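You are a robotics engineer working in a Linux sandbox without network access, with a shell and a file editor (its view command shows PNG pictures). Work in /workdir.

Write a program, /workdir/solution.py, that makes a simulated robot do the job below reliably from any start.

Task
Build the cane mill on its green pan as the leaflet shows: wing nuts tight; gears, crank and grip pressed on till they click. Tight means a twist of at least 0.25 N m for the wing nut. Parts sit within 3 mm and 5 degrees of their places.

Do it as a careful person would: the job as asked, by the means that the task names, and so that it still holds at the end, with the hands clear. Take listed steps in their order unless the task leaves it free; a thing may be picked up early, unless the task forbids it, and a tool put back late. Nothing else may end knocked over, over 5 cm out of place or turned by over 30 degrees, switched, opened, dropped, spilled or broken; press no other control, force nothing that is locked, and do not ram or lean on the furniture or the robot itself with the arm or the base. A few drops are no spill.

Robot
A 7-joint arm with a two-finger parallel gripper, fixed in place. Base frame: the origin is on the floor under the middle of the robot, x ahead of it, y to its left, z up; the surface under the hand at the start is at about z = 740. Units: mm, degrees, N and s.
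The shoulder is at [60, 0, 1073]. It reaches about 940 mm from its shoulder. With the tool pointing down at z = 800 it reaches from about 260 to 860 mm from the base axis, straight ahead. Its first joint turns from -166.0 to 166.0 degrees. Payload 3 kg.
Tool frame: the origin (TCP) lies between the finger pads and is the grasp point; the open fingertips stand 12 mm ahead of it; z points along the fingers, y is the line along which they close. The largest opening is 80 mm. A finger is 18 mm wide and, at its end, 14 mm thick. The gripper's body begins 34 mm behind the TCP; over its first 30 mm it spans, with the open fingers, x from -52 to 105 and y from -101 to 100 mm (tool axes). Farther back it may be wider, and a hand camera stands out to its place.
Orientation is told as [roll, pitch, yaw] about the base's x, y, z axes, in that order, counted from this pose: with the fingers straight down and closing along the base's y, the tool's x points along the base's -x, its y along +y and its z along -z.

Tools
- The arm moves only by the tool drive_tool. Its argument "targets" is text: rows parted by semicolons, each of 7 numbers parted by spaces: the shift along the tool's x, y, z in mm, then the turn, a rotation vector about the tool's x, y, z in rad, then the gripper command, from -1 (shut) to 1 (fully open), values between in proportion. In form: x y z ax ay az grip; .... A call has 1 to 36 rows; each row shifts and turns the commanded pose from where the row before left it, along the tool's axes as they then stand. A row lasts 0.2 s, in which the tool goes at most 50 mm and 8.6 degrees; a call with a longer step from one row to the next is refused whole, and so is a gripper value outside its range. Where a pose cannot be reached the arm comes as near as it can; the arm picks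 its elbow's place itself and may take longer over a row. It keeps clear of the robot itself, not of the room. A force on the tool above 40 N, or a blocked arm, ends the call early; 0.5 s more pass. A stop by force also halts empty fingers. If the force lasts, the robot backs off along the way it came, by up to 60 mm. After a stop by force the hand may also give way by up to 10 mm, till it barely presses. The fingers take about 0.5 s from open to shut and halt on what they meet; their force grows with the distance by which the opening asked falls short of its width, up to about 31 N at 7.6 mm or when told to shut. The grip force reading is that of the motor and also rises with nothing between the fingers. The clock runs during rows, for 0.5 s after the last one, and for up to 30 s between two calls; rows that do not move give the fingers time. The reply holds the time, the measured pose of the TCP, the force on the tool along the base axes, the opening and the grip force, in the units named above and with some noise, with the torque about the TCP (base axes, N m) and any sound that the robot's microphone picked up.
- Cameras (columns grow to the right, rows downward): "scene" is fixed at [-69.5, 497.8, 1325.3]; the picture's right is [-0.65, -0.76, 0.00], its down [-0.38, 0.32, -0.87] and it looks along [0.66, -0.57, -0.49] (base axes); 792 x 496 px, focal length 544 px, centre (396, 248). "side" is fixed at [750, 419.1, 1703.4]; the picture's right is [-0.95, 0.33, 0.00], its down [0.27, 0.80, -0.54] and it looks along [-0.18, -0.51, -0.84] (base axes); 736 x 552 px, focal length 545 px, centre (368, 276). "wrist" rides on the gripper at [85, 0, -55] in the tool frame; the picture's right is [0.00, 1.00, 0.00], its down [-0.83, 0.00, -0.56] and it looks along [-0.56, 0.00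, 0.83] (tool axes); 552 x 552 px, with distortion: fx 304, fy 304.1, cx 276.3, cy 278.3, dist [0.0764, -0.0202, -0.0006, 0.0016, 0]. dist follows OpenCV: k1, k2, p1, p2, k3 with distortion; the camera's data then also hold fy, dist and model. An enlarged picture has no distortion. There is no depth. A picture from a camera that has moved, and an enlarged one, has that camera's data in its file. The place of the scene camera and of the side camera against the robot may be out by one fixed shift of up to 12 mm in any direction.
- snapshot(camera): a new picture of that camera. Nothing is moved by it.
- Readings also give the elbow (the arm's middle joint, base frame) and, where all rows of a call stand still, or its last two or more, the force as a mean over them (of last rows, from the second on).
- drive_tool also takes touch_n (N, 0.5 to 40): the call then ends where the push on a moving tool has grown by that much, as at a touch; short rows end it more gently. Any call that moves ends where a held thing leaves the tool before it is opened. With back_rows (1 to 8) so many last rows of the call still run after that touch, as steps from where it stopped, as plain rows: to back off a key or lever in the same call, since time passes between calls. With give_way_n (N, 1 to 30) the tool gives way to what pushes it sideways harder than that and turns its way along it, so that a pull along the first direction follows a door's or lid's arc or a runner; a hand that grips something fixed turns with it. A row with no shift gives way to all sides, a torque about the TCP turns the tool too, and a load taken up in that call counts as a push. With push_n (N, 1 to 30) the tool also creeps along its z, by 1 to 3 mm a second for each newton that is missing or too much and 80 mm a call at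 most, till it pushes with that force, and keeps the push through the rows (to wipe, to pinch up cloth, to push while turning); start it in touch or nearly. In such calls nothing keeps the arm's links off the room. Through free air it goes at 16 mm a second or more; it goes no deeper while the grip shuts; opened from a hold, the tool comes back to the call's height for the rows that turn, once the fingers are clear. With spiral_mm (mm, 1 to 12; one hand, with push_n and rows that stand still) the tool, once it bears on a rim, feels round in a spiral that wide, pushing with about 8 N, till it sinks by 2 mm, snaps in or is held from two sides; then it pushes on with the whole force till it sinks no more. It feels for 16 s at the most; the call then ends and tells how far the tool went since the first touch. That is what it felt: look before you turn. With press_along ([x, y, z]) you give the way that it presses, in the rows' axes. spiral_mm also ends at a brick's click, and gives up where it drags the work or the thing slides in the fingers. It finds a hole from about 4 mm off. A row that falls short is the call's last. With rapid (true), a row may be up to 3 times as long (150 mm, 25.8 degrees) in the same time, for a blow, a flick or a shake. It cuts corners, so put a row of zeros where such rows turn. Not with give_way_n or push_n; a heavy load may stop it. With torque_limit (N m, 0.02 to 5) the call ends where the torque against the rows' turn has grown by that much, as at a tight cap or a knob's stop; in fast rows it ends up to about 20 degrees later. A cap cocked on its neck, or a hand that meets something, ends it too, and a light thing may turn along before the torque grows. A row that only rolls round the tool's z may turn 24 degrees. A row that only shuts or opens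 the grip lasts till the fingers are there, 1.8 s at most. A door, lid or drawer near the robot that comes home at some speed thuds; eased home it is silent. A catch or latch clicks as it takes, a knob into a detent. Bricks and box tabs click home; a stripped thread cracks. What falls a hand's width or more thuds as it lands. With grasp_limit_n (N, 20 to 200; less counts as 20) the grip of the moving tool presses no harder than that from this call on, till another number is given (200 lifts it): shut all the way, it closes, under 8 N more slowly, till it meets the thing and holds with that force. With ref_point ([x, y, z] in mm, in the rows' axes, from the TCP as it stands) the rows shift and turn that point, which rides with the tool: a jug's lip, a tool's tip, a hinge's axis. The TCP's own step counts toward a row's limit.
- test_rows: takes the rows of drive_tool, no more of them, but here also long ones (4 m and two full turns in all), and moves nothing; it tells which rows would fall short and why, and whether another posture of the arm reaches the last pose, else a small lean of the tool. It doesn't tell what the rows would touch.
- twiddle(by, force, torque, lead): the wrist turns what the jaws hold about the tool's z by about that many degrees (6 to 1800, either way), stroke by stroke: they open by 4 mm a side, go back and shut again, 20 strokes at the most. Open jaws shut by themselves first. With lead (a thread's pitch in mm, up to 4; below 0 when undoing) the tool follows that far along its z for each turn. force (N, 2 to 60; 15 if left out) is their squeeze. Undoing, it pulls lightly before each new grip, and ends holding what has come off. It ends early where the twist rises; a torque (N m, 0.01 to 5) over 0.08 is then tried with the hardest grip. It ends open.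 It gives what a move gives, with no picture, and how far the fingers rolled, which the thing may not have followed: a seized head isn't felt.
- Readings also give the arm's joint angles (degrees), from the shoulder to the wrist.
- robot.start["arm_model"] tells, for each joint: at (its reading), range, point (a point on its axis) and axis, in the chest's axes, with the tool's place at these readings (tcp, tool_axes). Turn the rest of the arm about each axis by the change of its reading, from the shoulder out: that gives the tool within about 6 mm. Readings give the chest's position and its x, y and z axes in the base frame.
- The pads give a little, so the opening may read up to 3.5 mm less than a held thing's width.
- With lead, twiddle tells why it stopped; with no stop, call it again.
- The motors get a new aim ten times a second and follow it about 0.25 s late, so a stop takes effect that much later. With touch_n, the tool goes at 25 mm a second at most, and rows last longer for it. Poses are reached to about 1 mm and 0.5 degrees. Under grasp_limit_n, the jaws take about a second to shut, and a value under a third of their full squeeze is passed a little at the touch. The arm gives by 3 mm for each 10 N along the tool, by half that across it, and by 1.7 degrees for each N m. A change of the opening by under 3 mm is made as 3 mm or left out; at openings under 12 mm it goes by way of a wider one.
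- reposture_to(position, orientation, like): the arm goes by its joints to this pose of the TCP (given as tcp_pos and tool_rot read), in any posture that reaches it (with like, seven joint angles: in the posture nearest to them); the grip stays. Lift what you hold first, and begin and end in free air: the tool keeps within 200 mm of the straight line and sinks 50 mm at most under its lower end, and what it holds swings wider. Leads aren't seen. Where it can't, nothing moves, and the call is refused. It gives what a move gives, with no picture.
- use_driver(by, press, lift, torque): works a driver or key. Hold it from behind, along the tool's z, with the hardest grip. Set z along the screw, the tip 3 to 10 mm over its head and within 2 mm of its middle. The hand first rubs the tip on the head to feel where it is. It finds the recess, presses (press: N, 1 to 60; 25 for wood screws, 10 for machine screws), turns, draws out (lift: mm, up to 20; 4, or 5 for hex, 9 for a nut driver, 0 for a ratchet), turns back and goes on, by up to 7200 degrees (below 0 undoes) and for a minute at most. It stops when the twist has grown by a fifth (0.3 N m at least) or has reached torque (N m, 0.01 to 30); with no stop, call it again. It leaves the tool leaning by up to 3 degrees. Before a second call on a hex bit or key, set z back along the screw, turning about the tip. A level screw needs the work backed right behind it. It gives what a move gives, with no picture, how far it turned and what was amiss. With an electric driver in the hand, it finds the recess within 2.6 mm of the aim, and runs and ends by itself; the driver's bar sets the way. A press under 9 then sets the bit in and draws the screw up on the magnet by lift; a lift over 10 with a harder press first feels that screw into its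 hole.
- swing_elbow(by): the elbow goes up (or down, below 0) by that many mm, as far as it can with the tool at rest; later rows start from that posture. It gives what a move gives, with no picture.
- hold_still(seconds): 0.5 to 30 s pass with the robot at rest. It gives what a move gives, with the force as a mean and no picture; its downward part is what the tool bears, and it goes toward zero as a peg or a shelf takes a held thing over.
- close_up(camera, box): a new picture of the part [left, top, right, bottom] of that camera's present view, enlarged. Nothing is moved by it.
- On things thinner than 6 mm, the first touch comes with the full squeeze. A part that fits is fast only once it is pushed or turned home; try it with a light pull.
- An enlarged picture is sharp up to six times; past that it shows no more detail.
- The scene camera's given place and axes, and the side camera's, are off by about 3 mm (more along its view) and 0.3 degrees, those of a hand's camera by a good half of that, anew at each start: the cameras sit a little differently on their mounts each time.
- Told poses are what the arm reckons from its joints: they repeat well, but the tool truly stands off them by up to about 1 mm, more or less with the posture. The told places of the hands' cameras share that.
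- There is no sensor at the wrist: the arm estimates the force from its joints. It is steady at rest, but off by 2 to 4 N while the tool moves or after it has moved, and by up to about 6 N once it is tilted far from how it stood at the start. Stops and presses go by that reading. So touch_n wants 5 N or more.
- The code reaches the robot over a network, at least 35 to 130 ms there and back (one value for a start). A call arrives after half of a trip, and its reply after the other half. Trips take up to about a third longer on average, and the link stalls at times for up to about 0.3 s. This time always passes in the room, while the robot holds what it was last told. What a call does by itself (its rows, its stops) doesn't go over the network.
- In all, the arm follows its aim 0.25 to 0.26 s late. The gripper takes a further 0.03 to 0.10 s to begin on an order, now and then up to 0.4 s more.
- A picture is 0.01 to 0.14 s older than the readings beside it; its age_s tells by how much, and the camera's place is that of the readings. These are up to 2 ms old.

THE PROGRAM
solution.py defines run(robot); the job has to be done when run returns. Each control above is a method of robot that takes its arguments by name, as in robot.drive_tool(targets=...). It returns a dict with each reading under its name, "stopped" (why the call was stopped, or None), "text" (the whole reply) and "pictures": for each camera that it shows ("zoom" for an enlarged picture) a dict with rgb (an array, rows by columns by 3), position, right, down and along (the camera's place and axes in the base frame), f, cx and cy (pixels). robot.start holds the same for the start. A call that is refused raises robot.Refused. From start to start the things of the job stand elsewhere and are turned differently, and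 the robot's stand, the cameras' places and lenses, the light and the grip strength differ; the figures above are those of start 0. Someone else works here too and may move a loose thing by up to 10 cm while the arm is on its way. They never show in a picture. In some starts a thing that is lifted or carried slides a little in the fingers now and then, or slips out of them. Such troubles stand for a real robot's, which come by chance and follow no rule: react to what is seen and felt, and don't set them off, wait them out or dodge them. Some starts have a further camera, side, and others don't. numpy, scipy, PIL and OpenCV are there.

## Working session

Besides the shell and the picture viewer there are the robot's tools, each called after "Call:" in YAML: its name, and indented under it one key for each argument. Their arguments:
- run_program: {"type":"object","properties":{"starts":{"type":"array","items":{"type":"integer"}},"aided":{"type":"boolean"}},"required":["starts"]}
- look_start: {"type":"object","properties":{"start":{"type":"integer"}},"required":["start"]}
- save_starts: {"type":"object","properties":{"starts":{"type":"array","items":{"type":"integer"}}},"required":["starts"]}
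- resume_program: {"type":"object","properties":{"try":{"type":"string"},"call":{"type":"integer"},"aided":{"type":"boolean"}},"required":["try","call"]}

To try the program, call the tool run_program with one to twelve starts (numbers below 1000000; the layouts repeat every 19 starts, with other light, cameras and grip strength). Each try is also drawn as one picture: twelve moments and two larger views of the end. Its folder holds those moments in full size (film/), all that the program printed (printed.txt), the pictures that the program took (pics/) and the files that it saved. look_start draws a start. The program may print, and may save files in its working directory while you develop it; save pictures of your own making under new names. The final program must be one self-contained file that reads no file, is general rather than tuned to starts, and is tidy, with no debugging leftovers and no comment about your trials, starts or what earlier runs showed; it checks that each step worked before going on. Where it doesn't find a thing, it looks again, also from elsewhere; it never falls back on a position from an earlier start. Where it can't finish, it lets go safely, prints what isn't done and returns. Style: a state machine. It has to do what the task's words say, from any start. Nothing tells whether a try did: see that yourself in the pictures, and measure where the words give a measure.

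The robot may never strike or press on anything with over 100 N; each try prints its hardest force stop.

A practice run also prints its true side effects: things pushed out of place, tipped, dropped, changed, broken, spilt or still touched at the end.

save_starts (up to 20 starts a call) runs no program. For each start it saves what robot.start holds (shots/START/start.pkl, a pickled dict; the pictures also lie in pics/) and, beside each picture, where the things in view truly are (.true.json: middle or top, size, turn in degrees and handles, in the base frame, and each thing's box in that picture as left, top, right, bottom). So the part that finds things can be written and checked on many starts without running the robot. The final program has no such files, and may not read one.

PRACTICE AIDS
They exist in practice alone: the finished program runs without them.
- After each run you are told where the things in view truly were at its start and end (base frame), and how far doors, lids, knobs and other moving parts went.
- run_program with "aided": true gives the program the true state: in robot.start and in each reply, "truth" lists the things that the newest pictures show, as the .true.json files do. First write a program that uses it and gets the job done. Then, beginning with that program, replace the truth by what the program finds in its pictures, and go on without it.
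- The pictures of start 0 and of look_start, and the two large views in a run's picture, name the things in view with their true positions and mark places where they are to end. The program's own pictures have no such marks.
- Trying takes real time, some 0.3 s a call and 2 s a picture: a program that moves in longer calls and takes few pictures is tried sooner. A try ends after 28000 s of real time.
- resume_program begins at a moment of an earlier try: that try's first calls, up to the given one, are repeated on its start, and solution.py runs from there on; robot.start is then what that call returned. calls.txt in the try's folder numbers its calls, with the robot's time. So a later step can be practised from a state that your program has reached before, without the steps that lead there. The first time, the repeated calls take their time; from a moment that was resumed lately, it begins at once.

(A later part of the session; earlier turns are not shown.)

```bash
cd /workdir; cat src/30_vision.py src/35_finding.py
```

```text
# ---------------------------------------------------------------- pictures

class Picture:
    """An undistorted picture with its camera's pose as told by the robot, and as corrected."""

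    def __init__(self, data, tool=None, opening=None, correction=None):
        axes = Rotation.from_matrix(np.column_stack([data["right"], data["down"], data["along"]]))
        self.told = pose(axes.as_matrix(), data["position"])
        self.camera = self.told if correction is None else self.told @ correction
        self.f, self.centre = data["f"], np.array([data["cx"], data["cy"]]) - 0.5
        self.tool, self.opening = tool, opening
        self.rgb = np.ascontiguousarray(data["rgb"])
        self.size = np.array(self.rgb.shape[1::-1])
        self._tones = None

    @property
    def eye(self):
        return self.camera[:3, 3]

    @property
    def tones(self):
        """Brightness and two colour differences of each pixel."""
        if self._tones is None:
            r, g, b = cv2.GaussianBlur(self.rgb.astype(np.float32), (0, 0), 0.9).transpose(2, 0, 1)
            self._tones = np.dstack([(r + 2 * g + b) / 4, r - g, b - g])
        return self._tones

    def project(self, points):
        local = (np.asarray(points) - self.eye) @ self.camera[:3, :3]
        return self.centre + self.f * local[..., :2] / np.maximum(local[..., 2:], 5.0)

    def shows(self, pixels, margin=0):
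        return np.all((pixels >= margin) & (pixels <= self.size - 1 - margin), -1)

    def rays(self, pixels):
        return (np.asarray(pixels, float) - self.centre) / self.f @ self.camera[:3, :2].T + self.camera[:3, 2]

    def ground(self, pixels, z):
        """Where the rays through these pixels meet the level z."""
        rays = self.rays(pixels)
        return self.eye + rays * ((z - self.eye[2]) / np.minimum(rays[..., 2:], -1e-3))

    def mask(self, solids, T):
        mask = np.zeros(self.rgb.shape[:2], np.uint8)
        for solid in solids:
            pixels = np.clip(self.project(carry(T, solid.corners)), -4000, 4000)
            cv2.fillConvexPoly(mask, cv2.convexHull((pixels * 8).astype(np.int32)), 1, shift=3)
        return mask

    def silhouette(self, shape, T, colour=None):
        return self.mask([solid for solid in shape.solids if colour in (None, solid.colour)], T)

    def render(self, known, floor):
        """The depth and the material that each pixel should show, going by the table and the known shapes."""
        rays = self.rays(np.indices(self.size).T)
        depth = (floor - self.eye[2]) / np.minimum(rays[..., 2], -1e-3)
        material = np.full(depth.shape, TABLE, np.uint8)
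        for shape, T in known:
            for solid in shape.solids:
                inside = self.mask([solid], T) > 0
                slopes = rays[inside] @ T[:3, :3] @ solid.normals.T
                heights = solid.normals @ carry(inverse(T), self.eye) - solid.offsets
                entry = np.full(depth.shape, np.inf)
                entry[inside] = np.where(slopes < -0.02, heights / np.maximum(-slopes, 0.02), 0).max(1)
                material[entry < depth] = OTHER if shape is LEAFLET.shape else solid.colour
                depth = np.minimum(depth, entry)
        return depth, material


# ---------------------------------------------------------------- fitting shapes to edges

EDGE_WEIGHTS = np.array([1.0, 1.5, 1.5], np.float32)
EDGE_FLOOR = 0.009


class Trace:
    """The visible edge points of a shape in one picture, and the picture's edges beside them."""

    def __init__(self, picture, shape, T, reach, hiders=(), most=400):
        self.picture = picture
        eye = carry(inverse(T), picture.eye)
        index = shape.contour(eye)
        pixels = picture.project(carry(T, shape.points[index]))
        index = index[picture.shows(pixels, 4)]
        if len(index) > 2 * most:
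            index = index[np.linspace(0, len(index) - 1, 2 * most).astype(int)]
        index = index[~shape.hides(shape.points[index], eye)]
        self.unhidden = len(index)
        for other, place in hiders:
            back = inverse(place)
            index = index[~other.hides(carry(back @ T, shape.points[index]), carry(back, picture.eye))]
        world = carry(T, shape.points[index])
        pixels = picture.project(world)
        along = picture.project(world + shape.tangents[index] @ T[:3, :3].T) - pixels
        scale = picture.f / np.maximum((world - picture.eye) @ picture.camera[:3, 2], 5.0)
        keep = np.linalg.norm(along, axis=1) > 0.15 * scale
        self.index, self.pixels, self.scale = index[keep], pixels[keep], scale[keep]
        self.points = shape.points[self.index]
        along = unit(along[keep])
        self.across = along[:, ::-1] * (1, -1)
        self.found, self.strength = np.zeros((2, len(self.index), 3))
        if len(self.index):
            self._search(along, reach)

    def _search(self, along, reach):
        """Finds the three clearest edges across each point, as offsets in pixels."""
        half = int(np.clip(reach * np.median(self.scale), 3, 60)) + 2
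        steps = np.arange(-half, half + 1)
        profile = 0
        for side in (-1.5, 0, 1.5):
            grid = (self.pixels + side * along)[:, None] + steps[:, None] * self.across[:, None]
            profile = profile + cv2.remap(self.picture.tones, grid.astype(np.float32), None,
                                          cv2.INTER_LINEAR, borderMode=cv2.BORDER_REPLICATE)
        slope = np.linalg.norm((profile[:, 2:] - profile[:, :-2]) * EDGE_WEIGHTS, axis=2) / 6
        before, here, after = slope[:, :-2], slope[:, 1:-1], slope[:, 2:]
        contrast = here / (profile[:, 2:-2, 0] / 3 + 30)
        grain = 1.5 * np.percentile(slope, 25, axis=1, keepdims=True)
        peaks = np.where((here > before) & (here >= after) & (here > grain) & (contrast > EDGE_FLOOR), contrast, 0)
        offsets = steps[2:-2] + (before - after) / np.minimum(2 * (before - 2 * here + after), -1e-9)
        best = np.argsort(-peaks, 1)[:, :3]
        self.found = np.take_along_axis(offsets, best, 1)
        self.strength = np.minimum(np.take_along_axis(peaks, best, 1) / (4 * EDGE_FLOOR), 1)

    def offsets(self, pixels):
        return np.sum((pixels - self.pixels) * self.across, -1)

    def misfit(self, T, width):
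        """Distance (mm) of each point from the edge that suits it best, and that edge's weight."""
        error = (self.offsets(self.picture.project(carry(T, self.points)))[:, None] - self.found)
        error = error / self.scale[:, None]
        width = np.maximum(width, 0.6 / self.scale)[:, None]
        weight = self.strength / (1 + (error / width) ** 2) ** 2
        rows, best = np.arange(len(error)), weight.argmax(1)
        return error[rows, best], weight[rows, best]

    def gradient(self, T):
        """How each misfit changes with a shift of its point, in the base frame."""
        rays = carry(T, self.points) - self.picture.eye
        axes = self.picture.camera[:3, :3]
        across = self.across @ axes[:, :2].T
        return across - np.outer(np.sum(across * rays, 1) / (rays @ axes[:, 2]), axes[:, 2])


ON_TABLE = (1e3, 1e3, 0.5, 0.3, 0.3, 1e3)
FREE = (1e3, 1e3, 1e3, 1e3, 1e3, 1e3)


def fit(shape, T, pictures, slack=ON_TABLE, reaches=(6, 3, 1.5), hiders=lambda picture: (), axes=np.eye(3), pivot=None):
    """Pose of a shape that lays its edges on those of the pictures, and how well it does (0 to 1).

    slack tells how far (mm, degrees) the pose is expected to lie from T, along and about the axes,
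    at the pivot or else at the shape's middle.
    """
    start, traces = T, []
    anchor = shape.middle if pivot is None else carry(inverse(T), pivot)
    spread = np.minimum(slack, (60, 60, 60, 60, 60, 60)) * np.repeat([1, math.pi / 180], 3)
    prior = np.kron(np.eye(2), axes.T) / spread[:, None]
    for reach in reaches:
        traces = [Trace(p, shape, T, reach, hiders(p)) for p in pictures]
        traces = [t for t in traces if len(t.index)]
        if not traces:
            return T, 0.0
        for width in reach * np.array([0.7, 0.5, 0.35, 0.25, 0.2]):
            middle = carry(T, anchor)
            drift = np.r_[middle - carry(start, anchor), unscrew(T @ inverse(start))[3:]]
            H, g = prior.T @ prior, prior.T @ prior @ drift
            for trace in traces:
                error, weight = trace.misfit(T, width)
                push = trace.gradient(T)
                J = np.hstack([push, np.cross(carry(T, trace.points) - middle, push)])
                weight = weight * min(1.0, 100 / len(weight)) / (0.5 + width) ** 2
                H, g = H + J.T @ (J * weight[:, None]), g + J.T @ (error * weight)
            T = about(middle, screw(-np.linalg.solve(H, g))) @ T
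    return T, agreement(traces, T)


def beside(T, distance):
    """The pose shifted over the table along the thing and across it."""
    along = heading(T[:, 2] if abs(T[2, 2]) < 0.7 else T[:, 0])
    return [pose(at=carry(turn(Z, along + a), distance * X)) @ T for a in (0, 180, 90, 270)]


def agreement(traces, T):
    weights = np.concatenate([t.misfit(T, 0.8)[1] for t in traces])
    return float(weights.sum() / (len(weights) + 10))


# ---------------------------------------------------------------- telling things by their colour

def chroma(rgb):
    """Logarithms of red over green, blue over green, and green."""
    r, g, b = np.log(cv2.GaussianBlur(rgb.astype(np.float32), (0, 0), 1.0) + 4).transpose(2, 0, 1)
    return r - g, b - g, g


def table_tint(picture, tint=(0.08, -0.2), spans=(0.14, 0.06)):
    """The colour of the table in this picture, sought near the given one."""
    a, b, _ = chroma(picture.rgb[::3, ::3])
    for span in spans:
        near = (np.abs(a - tint[0]) < 0.7 * span) & (np.abs(b - tint[1]) < span)
        if near.mean() > 0.1:
            tint = np.median(a[near]), np.median(b[near])
    return tint


def colours(picture, tint):
    """The material that each pixel shows. Steel mirrors the table, so fine detail counts as steel too."""
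    tint = table_tint(picture, tint, (0.06,))
    a, b, light = chroma(picture.rgb)
    a, b = a - tint[0], b - tint[1]
    detail = np.abs(light - cv2.GaussianBlur(light, (0, 0), 2.5 * math.sqrt(picture.f / 320)))
    dark = light < np.percentile(light[::4, ::4], 80) - 1.1
    return np.select([a < -0.13, (a > 0.12) & (a > 0.03 - 0.7 * b), (a > 0.08) & (a > -0.42 * b) & (b < -0.13),
                      b < -0.33, (b > 0.07) | (detail > 0.06) | dark],
                     [GREEN, RED, PALE, BRASS, GREY], TABLE).astype(np.uint8)


def grown(mask, pixels):
    size = 2 * int(round(pixels)) + 1
    return cv2.dilate(mask.astype(np.uint8), cv2.getStructuringElement(cv2.MORPH_ELLIPSE, (size, size))) > 0


class Sighting:
    """A picture sorted into materials, without what known things cover."""

    def __init__(self, picture, tint, known):
        self.picture = picture
        self.labels = colours(picture, tint)
        self.covered = np.zeros(self.labels.shape, bool)
        for shape, T in known:
            self.cover(shape, T)

    def cover(self, shape, T):
        distance = np.linalg.norm(carry(T, shape.middle) - self.picture.eye)
        margin = min(3.5 * self.picture.f / distance, self.picture.f / 80)
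        self.covered |= grown(self.picture.silhouette(shape, T), margin)

    def table_outline(self):
        """Corners, in the picture, of the largest stretch of bare table."""
        bare = cv2.morphologyEx((self.labels == TABLE).astype(np.uint8), cv2.MORPH_OPEN, np.ones((9, 9), np.uint8))
        outlines = cv2.findContours(bare, cv2.RETR_EXTERNAL, cv2.CHAIN_APPROX_SIMPLE)[0]
        wide = [o for o in outlines if cv2.contourArea(o) > 0.15 * max(map(cv2.contourArea, outlines))]
        return cv2.convexHull(np.vstack(wide)) if wide else None

    def patches(self, colour, within):
        """Pixels of each patch of this colour that no known thing explains, the largest first."""
        mask = (self.labels == colour) & ~self.covered & within
        if colour == GREY:
            mask &= ~grown(np.isin(self.labels, (RED, PALE, GREEN, BRASS)), 2)
            mask &= grown(~grown(~grown(mask, 1), 4), 8)
        count, parts = cv2.connectedComponents(grown(mask, self.picture.f / 130).astype(np.uint8))
        found = []
        for index in range(1, count):
            pixels = np.argwhere((parts == index) & mask)[:, ::-1]
            distance = np.linalg.norm(self.picture.ground(pixels.mean(0), TABLE_Z) - self.picture.eye)
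            if len(pixels) * (distance / self.picture.f) ** 2 > (70 if colour == GREY else 200):
                found.append(pixels)
        return sorted(found, key=len, reverse=True)

    def share(self, solid, T):
        """How much of the solid lies in the picture and is not covered."""
        pixels = self.picture.project(carry(T, solid.skin(6)))
        columns, rows = pixels[self.picture.shows(pixels)].astype(int).T
        return np.sum(~self.covered[rows, columns]) / len(pixels)

    def _votes(self, colour):
        """What each pixel says for a thing of this colour being over it, and against one ending beside it."""
        same = (self.labels == colour) & ~self.covered
        bare = (self.labels == TABLE) & ~self.covered
        return np.where(same, 1, np.where(bare, 0 if colour == GREY else -1, 0.2)).astype(np.float32), same

    def match(self, kind, T):
        """How well the colours agree with the thing at T (1 at best)."""
        inside = self.picture.silhouette(kind.shape, T, kind.colour) > 0
        seen = inside & ~self.covered
        if seen.sum() < max(20, 0.3 * inside.sum()):
            return 0.0
        votes, same = self._votes(kind.colour)
        whole, width = self.picture.silhouette(kind.shape, T), math.sqrt(inside.sum()) / 12
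        halo = grown(whole, 2 * width + 2) & ~grown(whole, width)
        return float(votes[seen].mean() - 0.6 * same[halo].sum() / (halo.sum() + 1))

    def guesses(self, kind, patch, floor):
        """Poses of the kind, lying at the height floor, that lay its colour over the patch."""
        picture, shape = self.picture, kind.shape
        distance = np.linalg.norm(picture.ground(patch.mean(0), floor) - picture.eye)
        shrink = min(1.0, distance / picture.f / max(shape.radius / 25, 1.5))
        pad = int(2.2 * shape.radius * picture.f / distance * shrink) + 4
        votes, same = (cv2.copyMakeBorder(cv2.resize(m.astype(np.float32), None, fx=shrink, fy=shrink,
                                                     interpolation=cv2.INTER_AREA), *[pad] * 4, cv2.BORDER_CONSTANT)
                       for m in self._votes(kind.colour))
        solids = [s for s in shape.solids if s.colour == kind.colour]
        spots = np.round((patch + 0.5) * shrink - 0.5).astype(int) + pad
        low, high = spots.min(0) - pad // 5, spots.max(0) + pad // 5
        window = np.s_[max(low[1] - pad, 0):high[1] + pad + 1, max(low[0] - pad, 0):high[0] + pad + 1]
        corner = np.maximum(low - pad, 0)
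        found = []
        for rest in kind.rests:
            anchor = carry(rest, solids[0].corners.mean(0))
            foot = picture.ground(patch.mean(0), floor + anchor[2])
            scored = []
            for yaw in kind.yaws(rest):
                T = pose(at=foot) @ turn(Z, yaw) @ pose(at=-anchor) @ rest
                inside = np.zeros((2 * pad + 1, 2 * pad + 1), np.uint8)
                for solid in solids:
                    pixels = (picture.project(carry(T, solid.corners)) - patch.mean(0)) * shrink + pad
                    cv2.fillConvexPoly(inside, cv2.convexHull((pixels * 8).astype(np.int32)), 1, shift=3)
                halo = grown(inside, 3) & ~grown(inside, 1)
                score = (cv2.matchTemplate(votes[window], inside / np.float32(inside.sum() + 1), cv2.TM_CCORR)
                         - 0.6 * cv2.matchTemplate(same[window], halo / np.float32(halo.sum() + 1), cv2.TM_CCORR))
                _, best, _, where = cv2.minMaxLoc(score)
                moved = picture.ground((corner + where + 0.5) / shrink - 0.5, foot[2]) - foot
                scored.append((best, pose(at=moved) @ T))
            found += [s for i, s in enumerate(scored)
                      if s[0] >= max(scored[i - 1][0], scored[(i + 1) % len(scored)][0]) or kind.colour == GREY]
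        found.sort(key=lambda s: -s[0])
        return [T for score, T in found[:8] if score > max(0.2, found[0][0] - 0.25)]


class Stray(Sighting):
    """A picture with the patches of one colour that known things cannot show, even where they lie over such things."""

    def __init__(self, picture, tint, known, floor, colour):
        super().__init__(picture, tint, ())
        self.depth, material = picture.render(known, floor)
        margin = 3 * picture.f / np.median(self.depth)
        self.covered = grown(np.isin(material, (colour, GREY, OTHER)), margin)
        self.labels[(self.labels == TABLE) & ~grown(material == TABLE, margin)] = GREY
        self.found = self.patches(colour, True)
        self.patch = None

    def spot(self, patch):
        """About where a small thing is that shows as the patch."""
        depth = np.percentile(self.depth[patch[:, 1], patch[:, 0]], 30)
        return self.picture.eye + self.picture.rays(patch.mean(0)) * (depth - 15)

    def pick(self, spot):
        """Settles on the largest patch near the spot; tells whether there is one."""
        pixel, scale = self.picture.project(spot), self.picture.f / np.linalg.norm(spot - self.picture.eye)
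        near = [patch for patch in self.found if np.linalg.norm(patch - pixel, axis=1).min() < 30 * scale]
        self.patch = near[0] if near else None
        return bool(near)

    def support(self, points):
        """How much each point has for it: 1 over the patch, a half where it cannot be seen."""
        inside = np.zeros(self.depth.shape, np.float32)
        inside[self.patch[:, 1], self.patch[:, 0]] = 1
        inside = cv2.GaussianBlur(np.maximum(inside, 0.5 * self.covered), (0, 0), 2 * self.picture.f / np.median(self.depth))
        columns, rows = np.moveaxis(np.clip(self.picture.project(points), 0, self.picture.size - 1).astype(int), -1, 0)
        hidden = (points - self.picture.eye) @ self.picture.camera[:3, 2] > self.depth[rows, columns] + 8
        return np.where(hidden, 0.4, inside[rows, columns])


def meeting_point(strays):
    """The point nearest to the rays through the middles of the picked patches."""
    across = [np.eye(3) - np.outer(*[unit(s.picture.rays(s.patch.mean(0)))] * 2) for s in strays]
    return np.linalg.lstsq(sum(across), sum(A @ s.picture.eye for A, s in zip(across, strays)), rcond=None)[0]


def likely_poses(kind, strays, count):
    """The poses, of any lean and height, that lay most of the kind's colour over the picked patches."""
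    skin = np.vstack([solid.skin(4) for solid in kind.shape.solids if solid.colour == kind.colour])
    middle = skin.mean(0)
    points = (skin[::len(skin) // 50 + 1] - middle) @ kind.attitudes.transpose(0, 2, 1)
    places = meeting_point(strays) + np.vstack([0 * X, np.eye(3), -np.eye(3)]) * kind.shape.radius / 6
    scores = np.array([sum(stray.support(points + place).mean(1) for stray in strays) for place in places])
    return [pose(kind.attitudes[i], places[scores[:, i].argmax()]) @ pose(at=-middle)
            for i in np.argsort(-scores.max(0))[:count]]
```

```bash
cd /workdir; cat src/40_arm.py src/50_scene.py src/55_steps.py; cat dev.py
```

```text
# ---------------------------------------------------------------- the arm

class Kinematics:
    """The arm's joints, worked for many poses at once."""

    def __init__(self, start):
        model = start["arm_model"]
        chest = pose(np.array(start["chest axes"], float).T, start["chest position"])
        self.rest = np.radians(model["at"])
        self.low, self.high = np.radians(model["range"]).T
        self.points = carry(chest, model["point"])
        self.axes = unit(np.array(model["axis"]) @ chest[:3, :3].T)
        self.tool = chest @ pose(np.array(model["tool_axes"]).T, model["tcp"])

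    def forward(self, q):
        """The points and axes of the joints, and the tool's pose."""
        R, p = np.tile(np.eye(3), (len(q), 1, 1)), np.zeros((len(q), 3))
        points, axes = [], []
        for point, axis, by in zip(self.points, self.axes, (q - self.rest).T):
            points.append(R @ point + p)
            axes.append(R @ axis)
            K = np.cross(np.eye(3), axis)
            R = R @ (np.eye(3) + np.sin(by)[:, None, None] * K + (1 - np.cos(by))[:, None, None] * (K @ K))
            p = points[-1] - R @ point
        T = np.tile(np.eye(4), (len(q), 1, 1))
        T[:, :3, :3], T[:, :3, 3] = R @ self.tool[:3, :3], R @ self.tool[:3, 3] + p
        return np.stack(points, 1), np.stack(axes, 1), T

    def _converge(self, goals, q, pull, rounds=40):
        """Joint angles near q for the goals, whether they reach them, and how freely the tool moves there."""
        q, lever = q.copy(), 200.0
        middle, half = (self.low + self.high)[:6] / 2, (self.high - self.low)[:6] / 2
        for i in range(rounds):
            points, axes, T = self.forward(q)
            pointing = T[:, :3, 2]
            error = np.hstack([goals[:, :3, 3] - T[:, :3, 3], lever * (goals[:, :3, 2] - pointing)])
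            J = np.concatenate([np.cross(axes, T[:, None, :3, 3] - points),
                                lever * np.cross(axes, pointing[:, None])], 2)[:, :6]
            normal = J @ J.transpose(0, 2, 1)
            drift = -0.4 * ((q[:, :6] - middle) / half) ** 9 - q[:, :6] * (0, 0, 0.3, 0, 0.05, 0)
            drift *= pull * (i < rounds - 10)
            left = error - np.einsum("nij,ni->nj", J, drift)
            damping = (20 + 0.1 * np.sum(error ** 2, 1))[:, None, None] * np.eye(6)
            step = drift + np.linalg.solve(normal + damping, J @ left[..., None])[..., 0]
            q[:, :6] = np.clip(q[:, :6] + np.clip(step, -0.3, 0.3), self.low[:6], self.high[:6])
        roll = np.arctan2(np.sum(goals[:, :3, 0] * T[:, :3, 1], 1), np.sum(goals[:, :3, 0] * T[:, :3, 0], 1))
        centre = (self.low[6] + self.high[6]) / 2
        q[:, 6] = centre + (q[:, 6] + roll - centre + np.pi) % (2 * np.pi) - np.pi
        return q, np.linalg.norm(error, axis=1) < 1.0, np.sqrt(np.abs(np.linalg.eigvalsh(normal)[:, 1]))

    def _strain(self, q, reached, freedom):
        """How awkward each posture is; infinite where it is of no use."""
        margin = np.degrees(np.minimum(q - self.low, self.high - q)).min(1)
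        strain = (np.abs(q[:, 2]) + 0.3 * np.abs(q[:, 4]) + np.maximum(0, 20 - margin) / 10
                  + np.maximum(0, 70 - freedom) / 25)
        return np.where(reached & (margin > 4) & (q[:, 3] > math.radians(31)), strain, np.inf)

    def solve(self, goals):
        """The easiest posture for each tool pose, and its strain."""
        goals = np.asarray(goals).reshape(-1, 4, 4)
        seeds = np.radians([[0, 20, 0, 105, 0, 55, 0], [-20, 20, 30, 105, 70, 60, 0], [20, 20, -30, 105, -70, 60, 0]])
        q = np.tile(seeds, (len(goals), 1))
        q[:, 0] += np.repeat(np.arctan2(goals[:, 1, 3], goals[:, 0, 3] - self.points[0, 0]), len(seeds))
        q, reached, freedom = self._converge(np.repeat(goals, len(seeds), 0), q, 1.0)
        strain = self._strain(q, reached, freedom).reshape(len(goals), -1)
        best = strain.argmin(1)
        return q[np.arange(len(goals)) * len(seeds) + best], strain.min(1)

    @staticmethod
    def track(postures, coarseness=1):
        """The postures passed on the way through the given ones, in steps that move the hand only a little."""
        track = [postures[0][None]]
        for a, b in zip(postures[:-1], postures[1:]):
            count = int(np.abs((b - a) * (900, 900, 600, 600, 400, 400, 330)).sum() / (20 * coarseness)) + 2
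            track.append(a + np.linspace(0, 1, count)[1:, None] * (b - a))
        return np.vstack(track)

    def follow(self, goals, q, leap=1.2):
        """The postures that the arm passes into from q on a short straight way, and their strain."""
        after, reached, freedom = self._converge(np.asarray(goals).reshape(-1, 4, 4), q, 0.2, 24)
        return after, self._strain(after, reached & (np.abs(after - q).max(1) < leap), freedom)


class Arm:
    """The robot's controls, worked in poses, and what it last read."""

    def __init__(self, robot):
        self.robot = robot
        self.kinematics = Kinematics(robot.start)
        self.correction = np.eye(4)
        self.asked, self.sounds = OPEN, ""
        self._read(robot.start)
        self.lens = robot.start["pictures"]["wrist"]
        self.mount = inverse(self.tool) @ Picture(self.lens).told

    def _read(self, reply, aim=None):
        self.reply, self.stopped = reply, reply.get("stopped")
        self.tool = tool_pose(reply["tcp_pos"], *reply["tool_rot"][::-1])
        self.posture = np.radians(reply["joint angles"])
        self.opening = reply["grip_width"]
        self.sounds += f" {reply.get('heard', '')}"
        self.force, self.torque = np.array(reply["contact_force"]), np.array(reply["ft_torque"])
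        distance, degrees = (np.inf, np.inf) if aim is None or self.stopped else gap(aim, self.tool)
        self.aim = aim if distance < 1.3 and degrees < 0.8 else self.tool
        return distance < 4 and degrees < 2

    @property
    def clicked(self):
        """Whether something has clicked home, and not popped off again, since the sounds were cleared."""
        return self.sounds.rfind("snap") > self.sounds.rfind("pop")

    def _drive(self, poses, **options):
        """Runs one row for each pose; tells whether the tool got to the last."""
        steps = [unscrew(inverse(a) @ b) for a, b in zip([self.aim] + poses[:-1], poses)]
        rows = "; ".join(" ".join(f"{v:.4f}" for v in (*step, self.asked / 40 - 1)) for step in steps)
        return self._read(self.robot.drive_tool(targets=rows, **options), poses[-1])

    def line(self, goal, speed=150.0, **options):
        """Moves the tool straight to the goal (speed in mm/s); tells whether it got there."""
        distance, degrees = gap(self.aim, goal)
        count = int(max(distance / (0.2 * speed), degrees / 8)) + 1
        start, spin = self.aim, unscrew(inverse(self.aim) @ goal)[3:]
        poses = [pose((start @ screw(np.r_[0, 0, 0, t * spin]))[:3, :3], (1 - t) * start[:3, 3] + t * goal[:3, 3])
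                 for t in np.arange(1, count + 1) / count]
        return all(self._drive(poses[i:i + 36], **options) for i in range(0, count, 36))

    def roll(self, degrees, pace=20.0, sink=0.0, **options):
        """Turns the tool about its own axis (pace in degrees a row); tells whether it got all the way."""
        count = math.ceil(abs(degrees) / pace)
        return self._drive([self.aim @ turn(Z, t * degrees) @ shift(0, 0, t * sink)
                            for t in np.arange(1, count + 1) / count], **options)

    def stay(self, rows=2, **options):
        return self._drive([self.aim] * rows, **options)

    def grip(self, opening):
        self.asked = float(np.clip(opening, 0, OPEN))
        self.stay(1)

    def repose(self, goal, posture):
        """Takes the tool along the way on which the joints turn evenly to the posture; tells whether it got there."""
        fine, way = self.kinematics.forward(self.kinematics.track([self.posture, posture], 0.3))[2], [self.aim]
        for T, following in zip(fine, [*fine[1:], goal]):
            distance, degrees = gap(way[-1], following)
            if distance > 44 or degrees > 8:
                way.append(T)
        way.append(goal)
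        arrived = all(self._drive(way[i:i + 36]) for i in range(1, len(way), 36))
        if self.stopped or arrived and np.abs(self.posture - posture).max() < math.radians(10):
            return arrived
        log("  posture", arrived, np.degrees(self.posture), np.degrees(posture), gap(self.tool, goal))
        angles = Rotation.from_matrix(goal[:3, :3] @ POINTING_DOWN).as_euler("xyz", degrees=True)
        try:
            return self._read(self.robot.reposture_to(position=goal[:3, 3].tolist(), orientation=angles.tolist(),
                                                      like=np.degrees(posture).tolist()), goal)
        except self.robot.Refused:
            return arrived

    def photo(self, points=None):
        """A picture from the hand's camera: all it sees, or enlarged around the points.

        The camera's place is reckoned from the tool's, so that what is seen and where the hand goes agree.
        """
        size = self.lens["rgb"].shape[0]
        corner, side = np.zeros(2), size
        if points is not None:
            local = carry(inverse(self.tool @ self.mount), points)
            flat = np.clip(local[:, :2] / np.maximum(local[:, 2:], 5), -1, 1)
            spread = np.sum(flat ** 2, 1, keepdims=True)
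            flat *= 1 + self.lens["dist"][0] * spread + self.lens["dist"][1] * spread ** 2
            pixels = np.clip(flat * self.lens["f"] + (self.lens["cx"], self.lens["cy"]), 0, size)
            side = int(np.clip(np.ptp(pixels, axis=0).max() * 1.15 + 24, size / 6, size))
            corner = np.clip((pixels.min(0) + pixels.max(0) - side) / 2, 0, size - side)
        reply = self.robot.close_up(camera="wrist", box=[int(v) for v in (*corner, *(corner + side))])
        data = dict(reply["pictures"]["zoom"], position=(self.tool @ self.mount)[:3, 3])
        return Picture(data, self.tool, self.opening, self.correction)


# ---------------------------------------------------------------- what stands where

class Thing:
    def __init__(self, kind, T):
        self.kind, self.shape, self.pose = kind, kind.shape, T
        self.fitted = kind in (BASE, LEAFLET)
        self.picture, self.clear = None, False

    @property
    def middle(self):
        return carry(self.pose, self.shape.middle)

    @property
    def corners(self):
        return carry(self.pose, self.shape.corners)

    @property
    def marks(self):
        """A few points spread over the thing."""
        skin = self.shape.skin(max(4, self.shape.radius // 5))
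        return carry(self.pose, skin[::len(skin) // 40 + 1])


class Scene:
    """The things found so far, the one in the hand, the table, and the spots where things were lost from sight."""

    def __init__(self):
        self.things, self.held, self.in_hand, self.lost = [], None, None, []
        self.floor, self.table = TABLE_Z, np.zeros((0, 1, 2), np.float32)

    def of(self, kind):
        return [t for t in self.things if t.kind is kind]

    def loose(self, kind):
        return [t for t in self.of(kind) if not t.fitted]

    def missing(self):
        return [kind for kind in KINDS if len(self.of(kind)) < kind.count]

    def unexplained(self, colour, spot):
        """Whether a thing of the colour is missing, and no known thing is at the spot."""
        return (any(kind.colour == colour for kind in self.missing())
                and all(t.shape.distance(carry(inverse(t.pose), spot[None]))[0] > 8 for t in self.things if t.kind.colour == colour and not t.fitted))

    def near_mill(self, point):
        return BASE.shape.distance(carry(inverse(self.mill), np.r_[point[:2], self.floor + 20][None]))[0] < 60

    def forget(self, thing):
        self.things.remove(thing)
        self.lost.append((thing.kind, np.r_[thing.middle[:2], self.floor + 20]))

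    @property
    def mill(self):
        return self.of(BASE)[0].pose

    def support(self, point):
        """Height of the table, or of the peg board, under the point."""
        on_board = any(t.shape.solids[0].distance(carry(inverse(t.pose), point) * (1, 1, 0) + Z) < 0 for t in self.of(BOARD))
        return self.floor + BOARD_HEIGHT * on_board

    def cloud(self, skip, fine=True):
        """Points on everything but the skipped thing and the one in the hand."""
        spacing = {True: 4, False: 12}[fine]
        skins = [carry(t.pose, t.shape.skin(max(spacing, t.shape.radius // 25)))
                 for t in self.things if t is not skip and t is not self.held]
        points = np.vstack(skins + [np.zeros((0, 3))])
        return points[points[:, 2] > self.floor + 3]

    def in_the_way(self, picture, skip=None):
        """The shapes that may hide something in the picture."""
        shapes = [(t.shape, t.pose) for t in self.things if t is not skip
                  and (t.middle - picture.eye) @ picture.camera[:3, 2] > 0]
        return shapes + [(finger_shape(round(picture.opening)), picture.tool)]

    def extend_table(self, points):
        self.table = cv2.convexHull(np.vstack([self.table, points[:, None, :2].astype(np.float32)]))

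    def on_table(self, point):
        """How far inside the table's edge the point is."""
        return cv2.pointPolygonTest(self.table, (float(point[0]), float(point[1])), True)


# ---------------------------------------------------------------- the leaflet's steps

class Step:
    """One part and its place in the mill.

    entry is the height above the seat at which the part first meets what takes it, stop the height to which
    it slides freely, and drop the height at which it is let go. fussiness tells how much a leaning hand matters.
    A part that is pressed on has a shoulder (the opening and the height at which the fingertips bear on it),
    and goes on a shaft (the step that brought the shaft, and the shaft's tip in that part's frame).
    """

    def __init__(self, kind, at, entry, stop=0.0, drop=0.0, aside=0.0, fussiness=1.0, shoulder=None, shaft=None):
        self.kind, self.seat, self.entry, self.stop, self.drop = kind, shift(*at), entry, stop, drop
        self.aside, self.fussiness, self.shoulder, self.shaft = aside, fussiness, shoulder, shaft
        self.rests = kind.rests[1:] if kind in (DRIVE_ROLLER, SIDE_ROLLER) else kind.rests[:3]
        self.spins = np.array(ALL_ROUND if kind is NUT or not kind.fold else
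                              [turn(Z, 360 * k / kind.fold) for k in range(kind.fold)])
        self.tries = self.detours = self.searches = 0
        self.thing = self.stages = None


def leaflet_steps():
    sides = (-1, 1)
    pressed = functools.partial(Step, stop=2.5, fussiness=3)
    drive = Step(DRIVE_ROLLER, (0, 0, 42.3), 12)
    rollers = [Step(SIDE_ROLLER, (side * BUSHING_X, 0, 42.3), 12, aside=side * 8) for side in sides]
    crank = pressed(CRANK, (0, 0, 185.8), 22, shoulder=(18, 22), shaft=(drive, (0, 0, 165)))
    return [Step(STRAINER, (0, RING_Y, 30), 12), drive, *rollers,
            *[Step(SLEEVE, (side * STUD_X, 0, 40), 136, drop=10) for side in sides],
            Step(BRIDGE, (0, 0, 136), 72, fussiness=2),
            *[Step(NUT, (side * STUD_X, 0, 155.7), 20, stop=8.5) for side in sides],
            pressed(BRASS_GEAR, (0, 0, 157.2), 50, shoulder=(31, 10), shaft=(drive, (0, 0, 165))),
            *[pressed(STEEL_GEAR, (side * BUSHING_X, 0, 157.2), 25, shoulder=(31, 10), shaft=(roller, (0, 0, 140)))
              for side, roller in zip(sides, rollers)],
            crank, pressed(GRIP, (PIN_X, 0, 197.6), 30, shoulder=(0, 58), shaft=(crank, (PIN_X, 0, 42)))]
"""dev helpers: load src modules into one namespace, draw overlays"""
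import glob,json,pickle,sys,time
exec(compile(''.join(open(f).read() for f in sorted(glob.glob('/workdir/src/*.py'))+['/workdir/exp/devlog.py']),'solution_src','exec'))
from mont import mont
np.set_printoptions(precision=2,suppress=True,linewidth=180)
def load(f,corr=None):
    d=json.load(open(f[:-4]+'.json')); d['rgb']=cv2.imread(f)[:,:,::-1]
    return Picture(d,correction=corr)
def overlay(p,items,hiders=(),im=None,s=1):
    if im is None: im=cv2.resize(p.rgb[:,:,::-1].copy(),None,fx=s,fy=s,interpolation=cv2.INTER_CUBIC)
    for shape,T in items:
        t=Trace(p,shape,T,1.5,hiders,most=2000)
        if not len(t.index): continue
        e,w=t.misfit(T,0.8)
        for q,ww in zip(t.pixels,w):
            q=(q+.5)*s-.5
            cv2.circle(im,(int(q[0]*8),int(q[1]*8)),8,(0,255,0) if ww>.4 else (255,0,255),-1,cv2.LINE_AA,3)
    return im
def paramfit(build,params,free,obs,iters=(3,2,1.5,1,1),fixcam=False,corr=np.eye(4),slack=None):
    """obs: list of [pictures, T]; fits shape params, poses and camera correction"""
    params=dict(params); obs=[list(o) for o in obs]; n=len(free); N=n+6+6*len(obs)
    T0=[o[1] for o in obs]
    for reach in iters:
        shape=build(**params); ds=[]
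        for k in free:
            s2=build(**{**params,k:params[k]+1e-3})
            ds.append((s2.points-shape.points)/1e-3 if s2.points.shape==shape.points.shape else 0*shape.points)
            if s2.points.shape!=shape.points.shape: print('topology',k)
        H=np.eye(N)*1e-2; g=np.zeros(N)
        for i,(pics,T) in enumerate(obs):
            o=n+6+6*i
            if slack is not None:
                w=1/(np.array(slack)*np.repeat([1,np.pi/180],3))**2; H[o:o+6,o:o+6]+=np.diag(w)
                g[o:o+6]+=w*np.r_[T[:3,3]-T0[i][:3,3],unscrew(T@inverse(T0[i]))[3:]]
            for p in pics:
                p.camera=p.told@corr
                t=Trace(p,shape,T,reach,most=1500)
                if not len(t.index): continue
                e,w=t.misfit(T,reach*.4); push=t.gradient(T); W=carry(T,t.points)
                J=np.zeros((len(e),N))
                for j,d in enumerate(ds): J[:,j]=np.sum(push*(d[t.index]@T[:3,:3].T),1)
                if not fixcam: J[:,n:n+3]=-push@p.camera[:3,:3]; J[:,n+3:n+6]=-np.cross(W-p.eye,push)@p.camera[:3,:3]
                J[:,o:o+3]=push; J[:,o+3:o+6]=np.cross(W-T[:3,3],push)
                H+=J.T@(J*w[:,None]); g+=J.T@(e*w)
        x=-np.linalg.solve(H,g)
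        for j,k in enumerate(free): params[k]+=x[j]
        corr=corr@screw(x[n:n+6])
        for i,ob in enumerate(obs): ob[1]=about(ob[1][:3,3],screw(x[n+6+6*i:n+12+6*i]))@ob[1]
    for pics,T in obs:
        for p in pics: p.camera=p.told@corr
    return params,obs,corr
def log(*a): print(*[round(float(x),2) if isinstance(x,(float,np.floating)) else x for x in a])
def rundir(n,s): return glob.glob(f'/workdir/runs/{n:03d}_*{s}')[0] if isinstance(s,str) else f'/workdir/runs/{n:03d}_start{s}'
def pic(run,call,corr=None):
    calls=[int(l.split()[1]) for l in open(run+'/replies.txt') if l.startswith('==') and 'close_up' in l]
    files=sorted(glob.glob(run+'/pics/*_zoom.png'),key=lambda f:int(f.split('/')[-1].split('_')[0]))
    calls=calls[-len(files):]
    return load(files[calls.index(call)],corr)
KIND={k.name:k for k in KINDS}

class _R:
    start=None; Refused=Exception
def state(run,call=None,name=''):
    fs=sorted(glob.glob(run+'/states/%s*%s*.pkl'%('%04d'%call if call is not None else '',name)))
    return restore(_R(),pickle.load(open(fs[-1],'rb')))[0]
import re as _re
def reply_tool(run,call):
    best=None
    for t in open(run+'/replies.txt').read().split('\n== '):
        t=t.lstrip('= ')
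        if int(t.split()[0])>=call: break
        m=_re.search(r'tcp_pos: (\[.*?\])\ntool_rot: (\[.*?\])',t)
        if m: best=(eval(m[1]),eval(m[2]),float(_re.search(r'grip_width: ([\d.]+)',t)[1]))
    return tool_pose(best[0],*best[1][::-1]),best[2]
def shot(run,call,b):
    """the picture as the program had it"""
    p=pic(run,call,b.arm.correction); p.tool,p.opening=reply_tool(run,call)
    if 'position=(self.tool' in open(run+'/solution.py').read():
        p.told[:3,3]=(p.tool@b.arm.mount)[:3,3]; p.camera=p.told@b.arm.correction
    return p
def before(run,call):
    fs=[f for f in sorted(glob.glob(run+'/states/*.pkl')) if int(f.split('/')[-1][:4])<call]
    return restore(_R(),pickle.load(open(fs[-1],'rb')))[0]
def truth(run,call):
    f=open(run+'/truth.pkl','rb'); out=None
    try:
        while 1:
            n,t=pickle.load(f)
            if n>call: break
            out=t
    except EOFError: pass
    return out if isinstance(out,list) else out.get('things',out)
```

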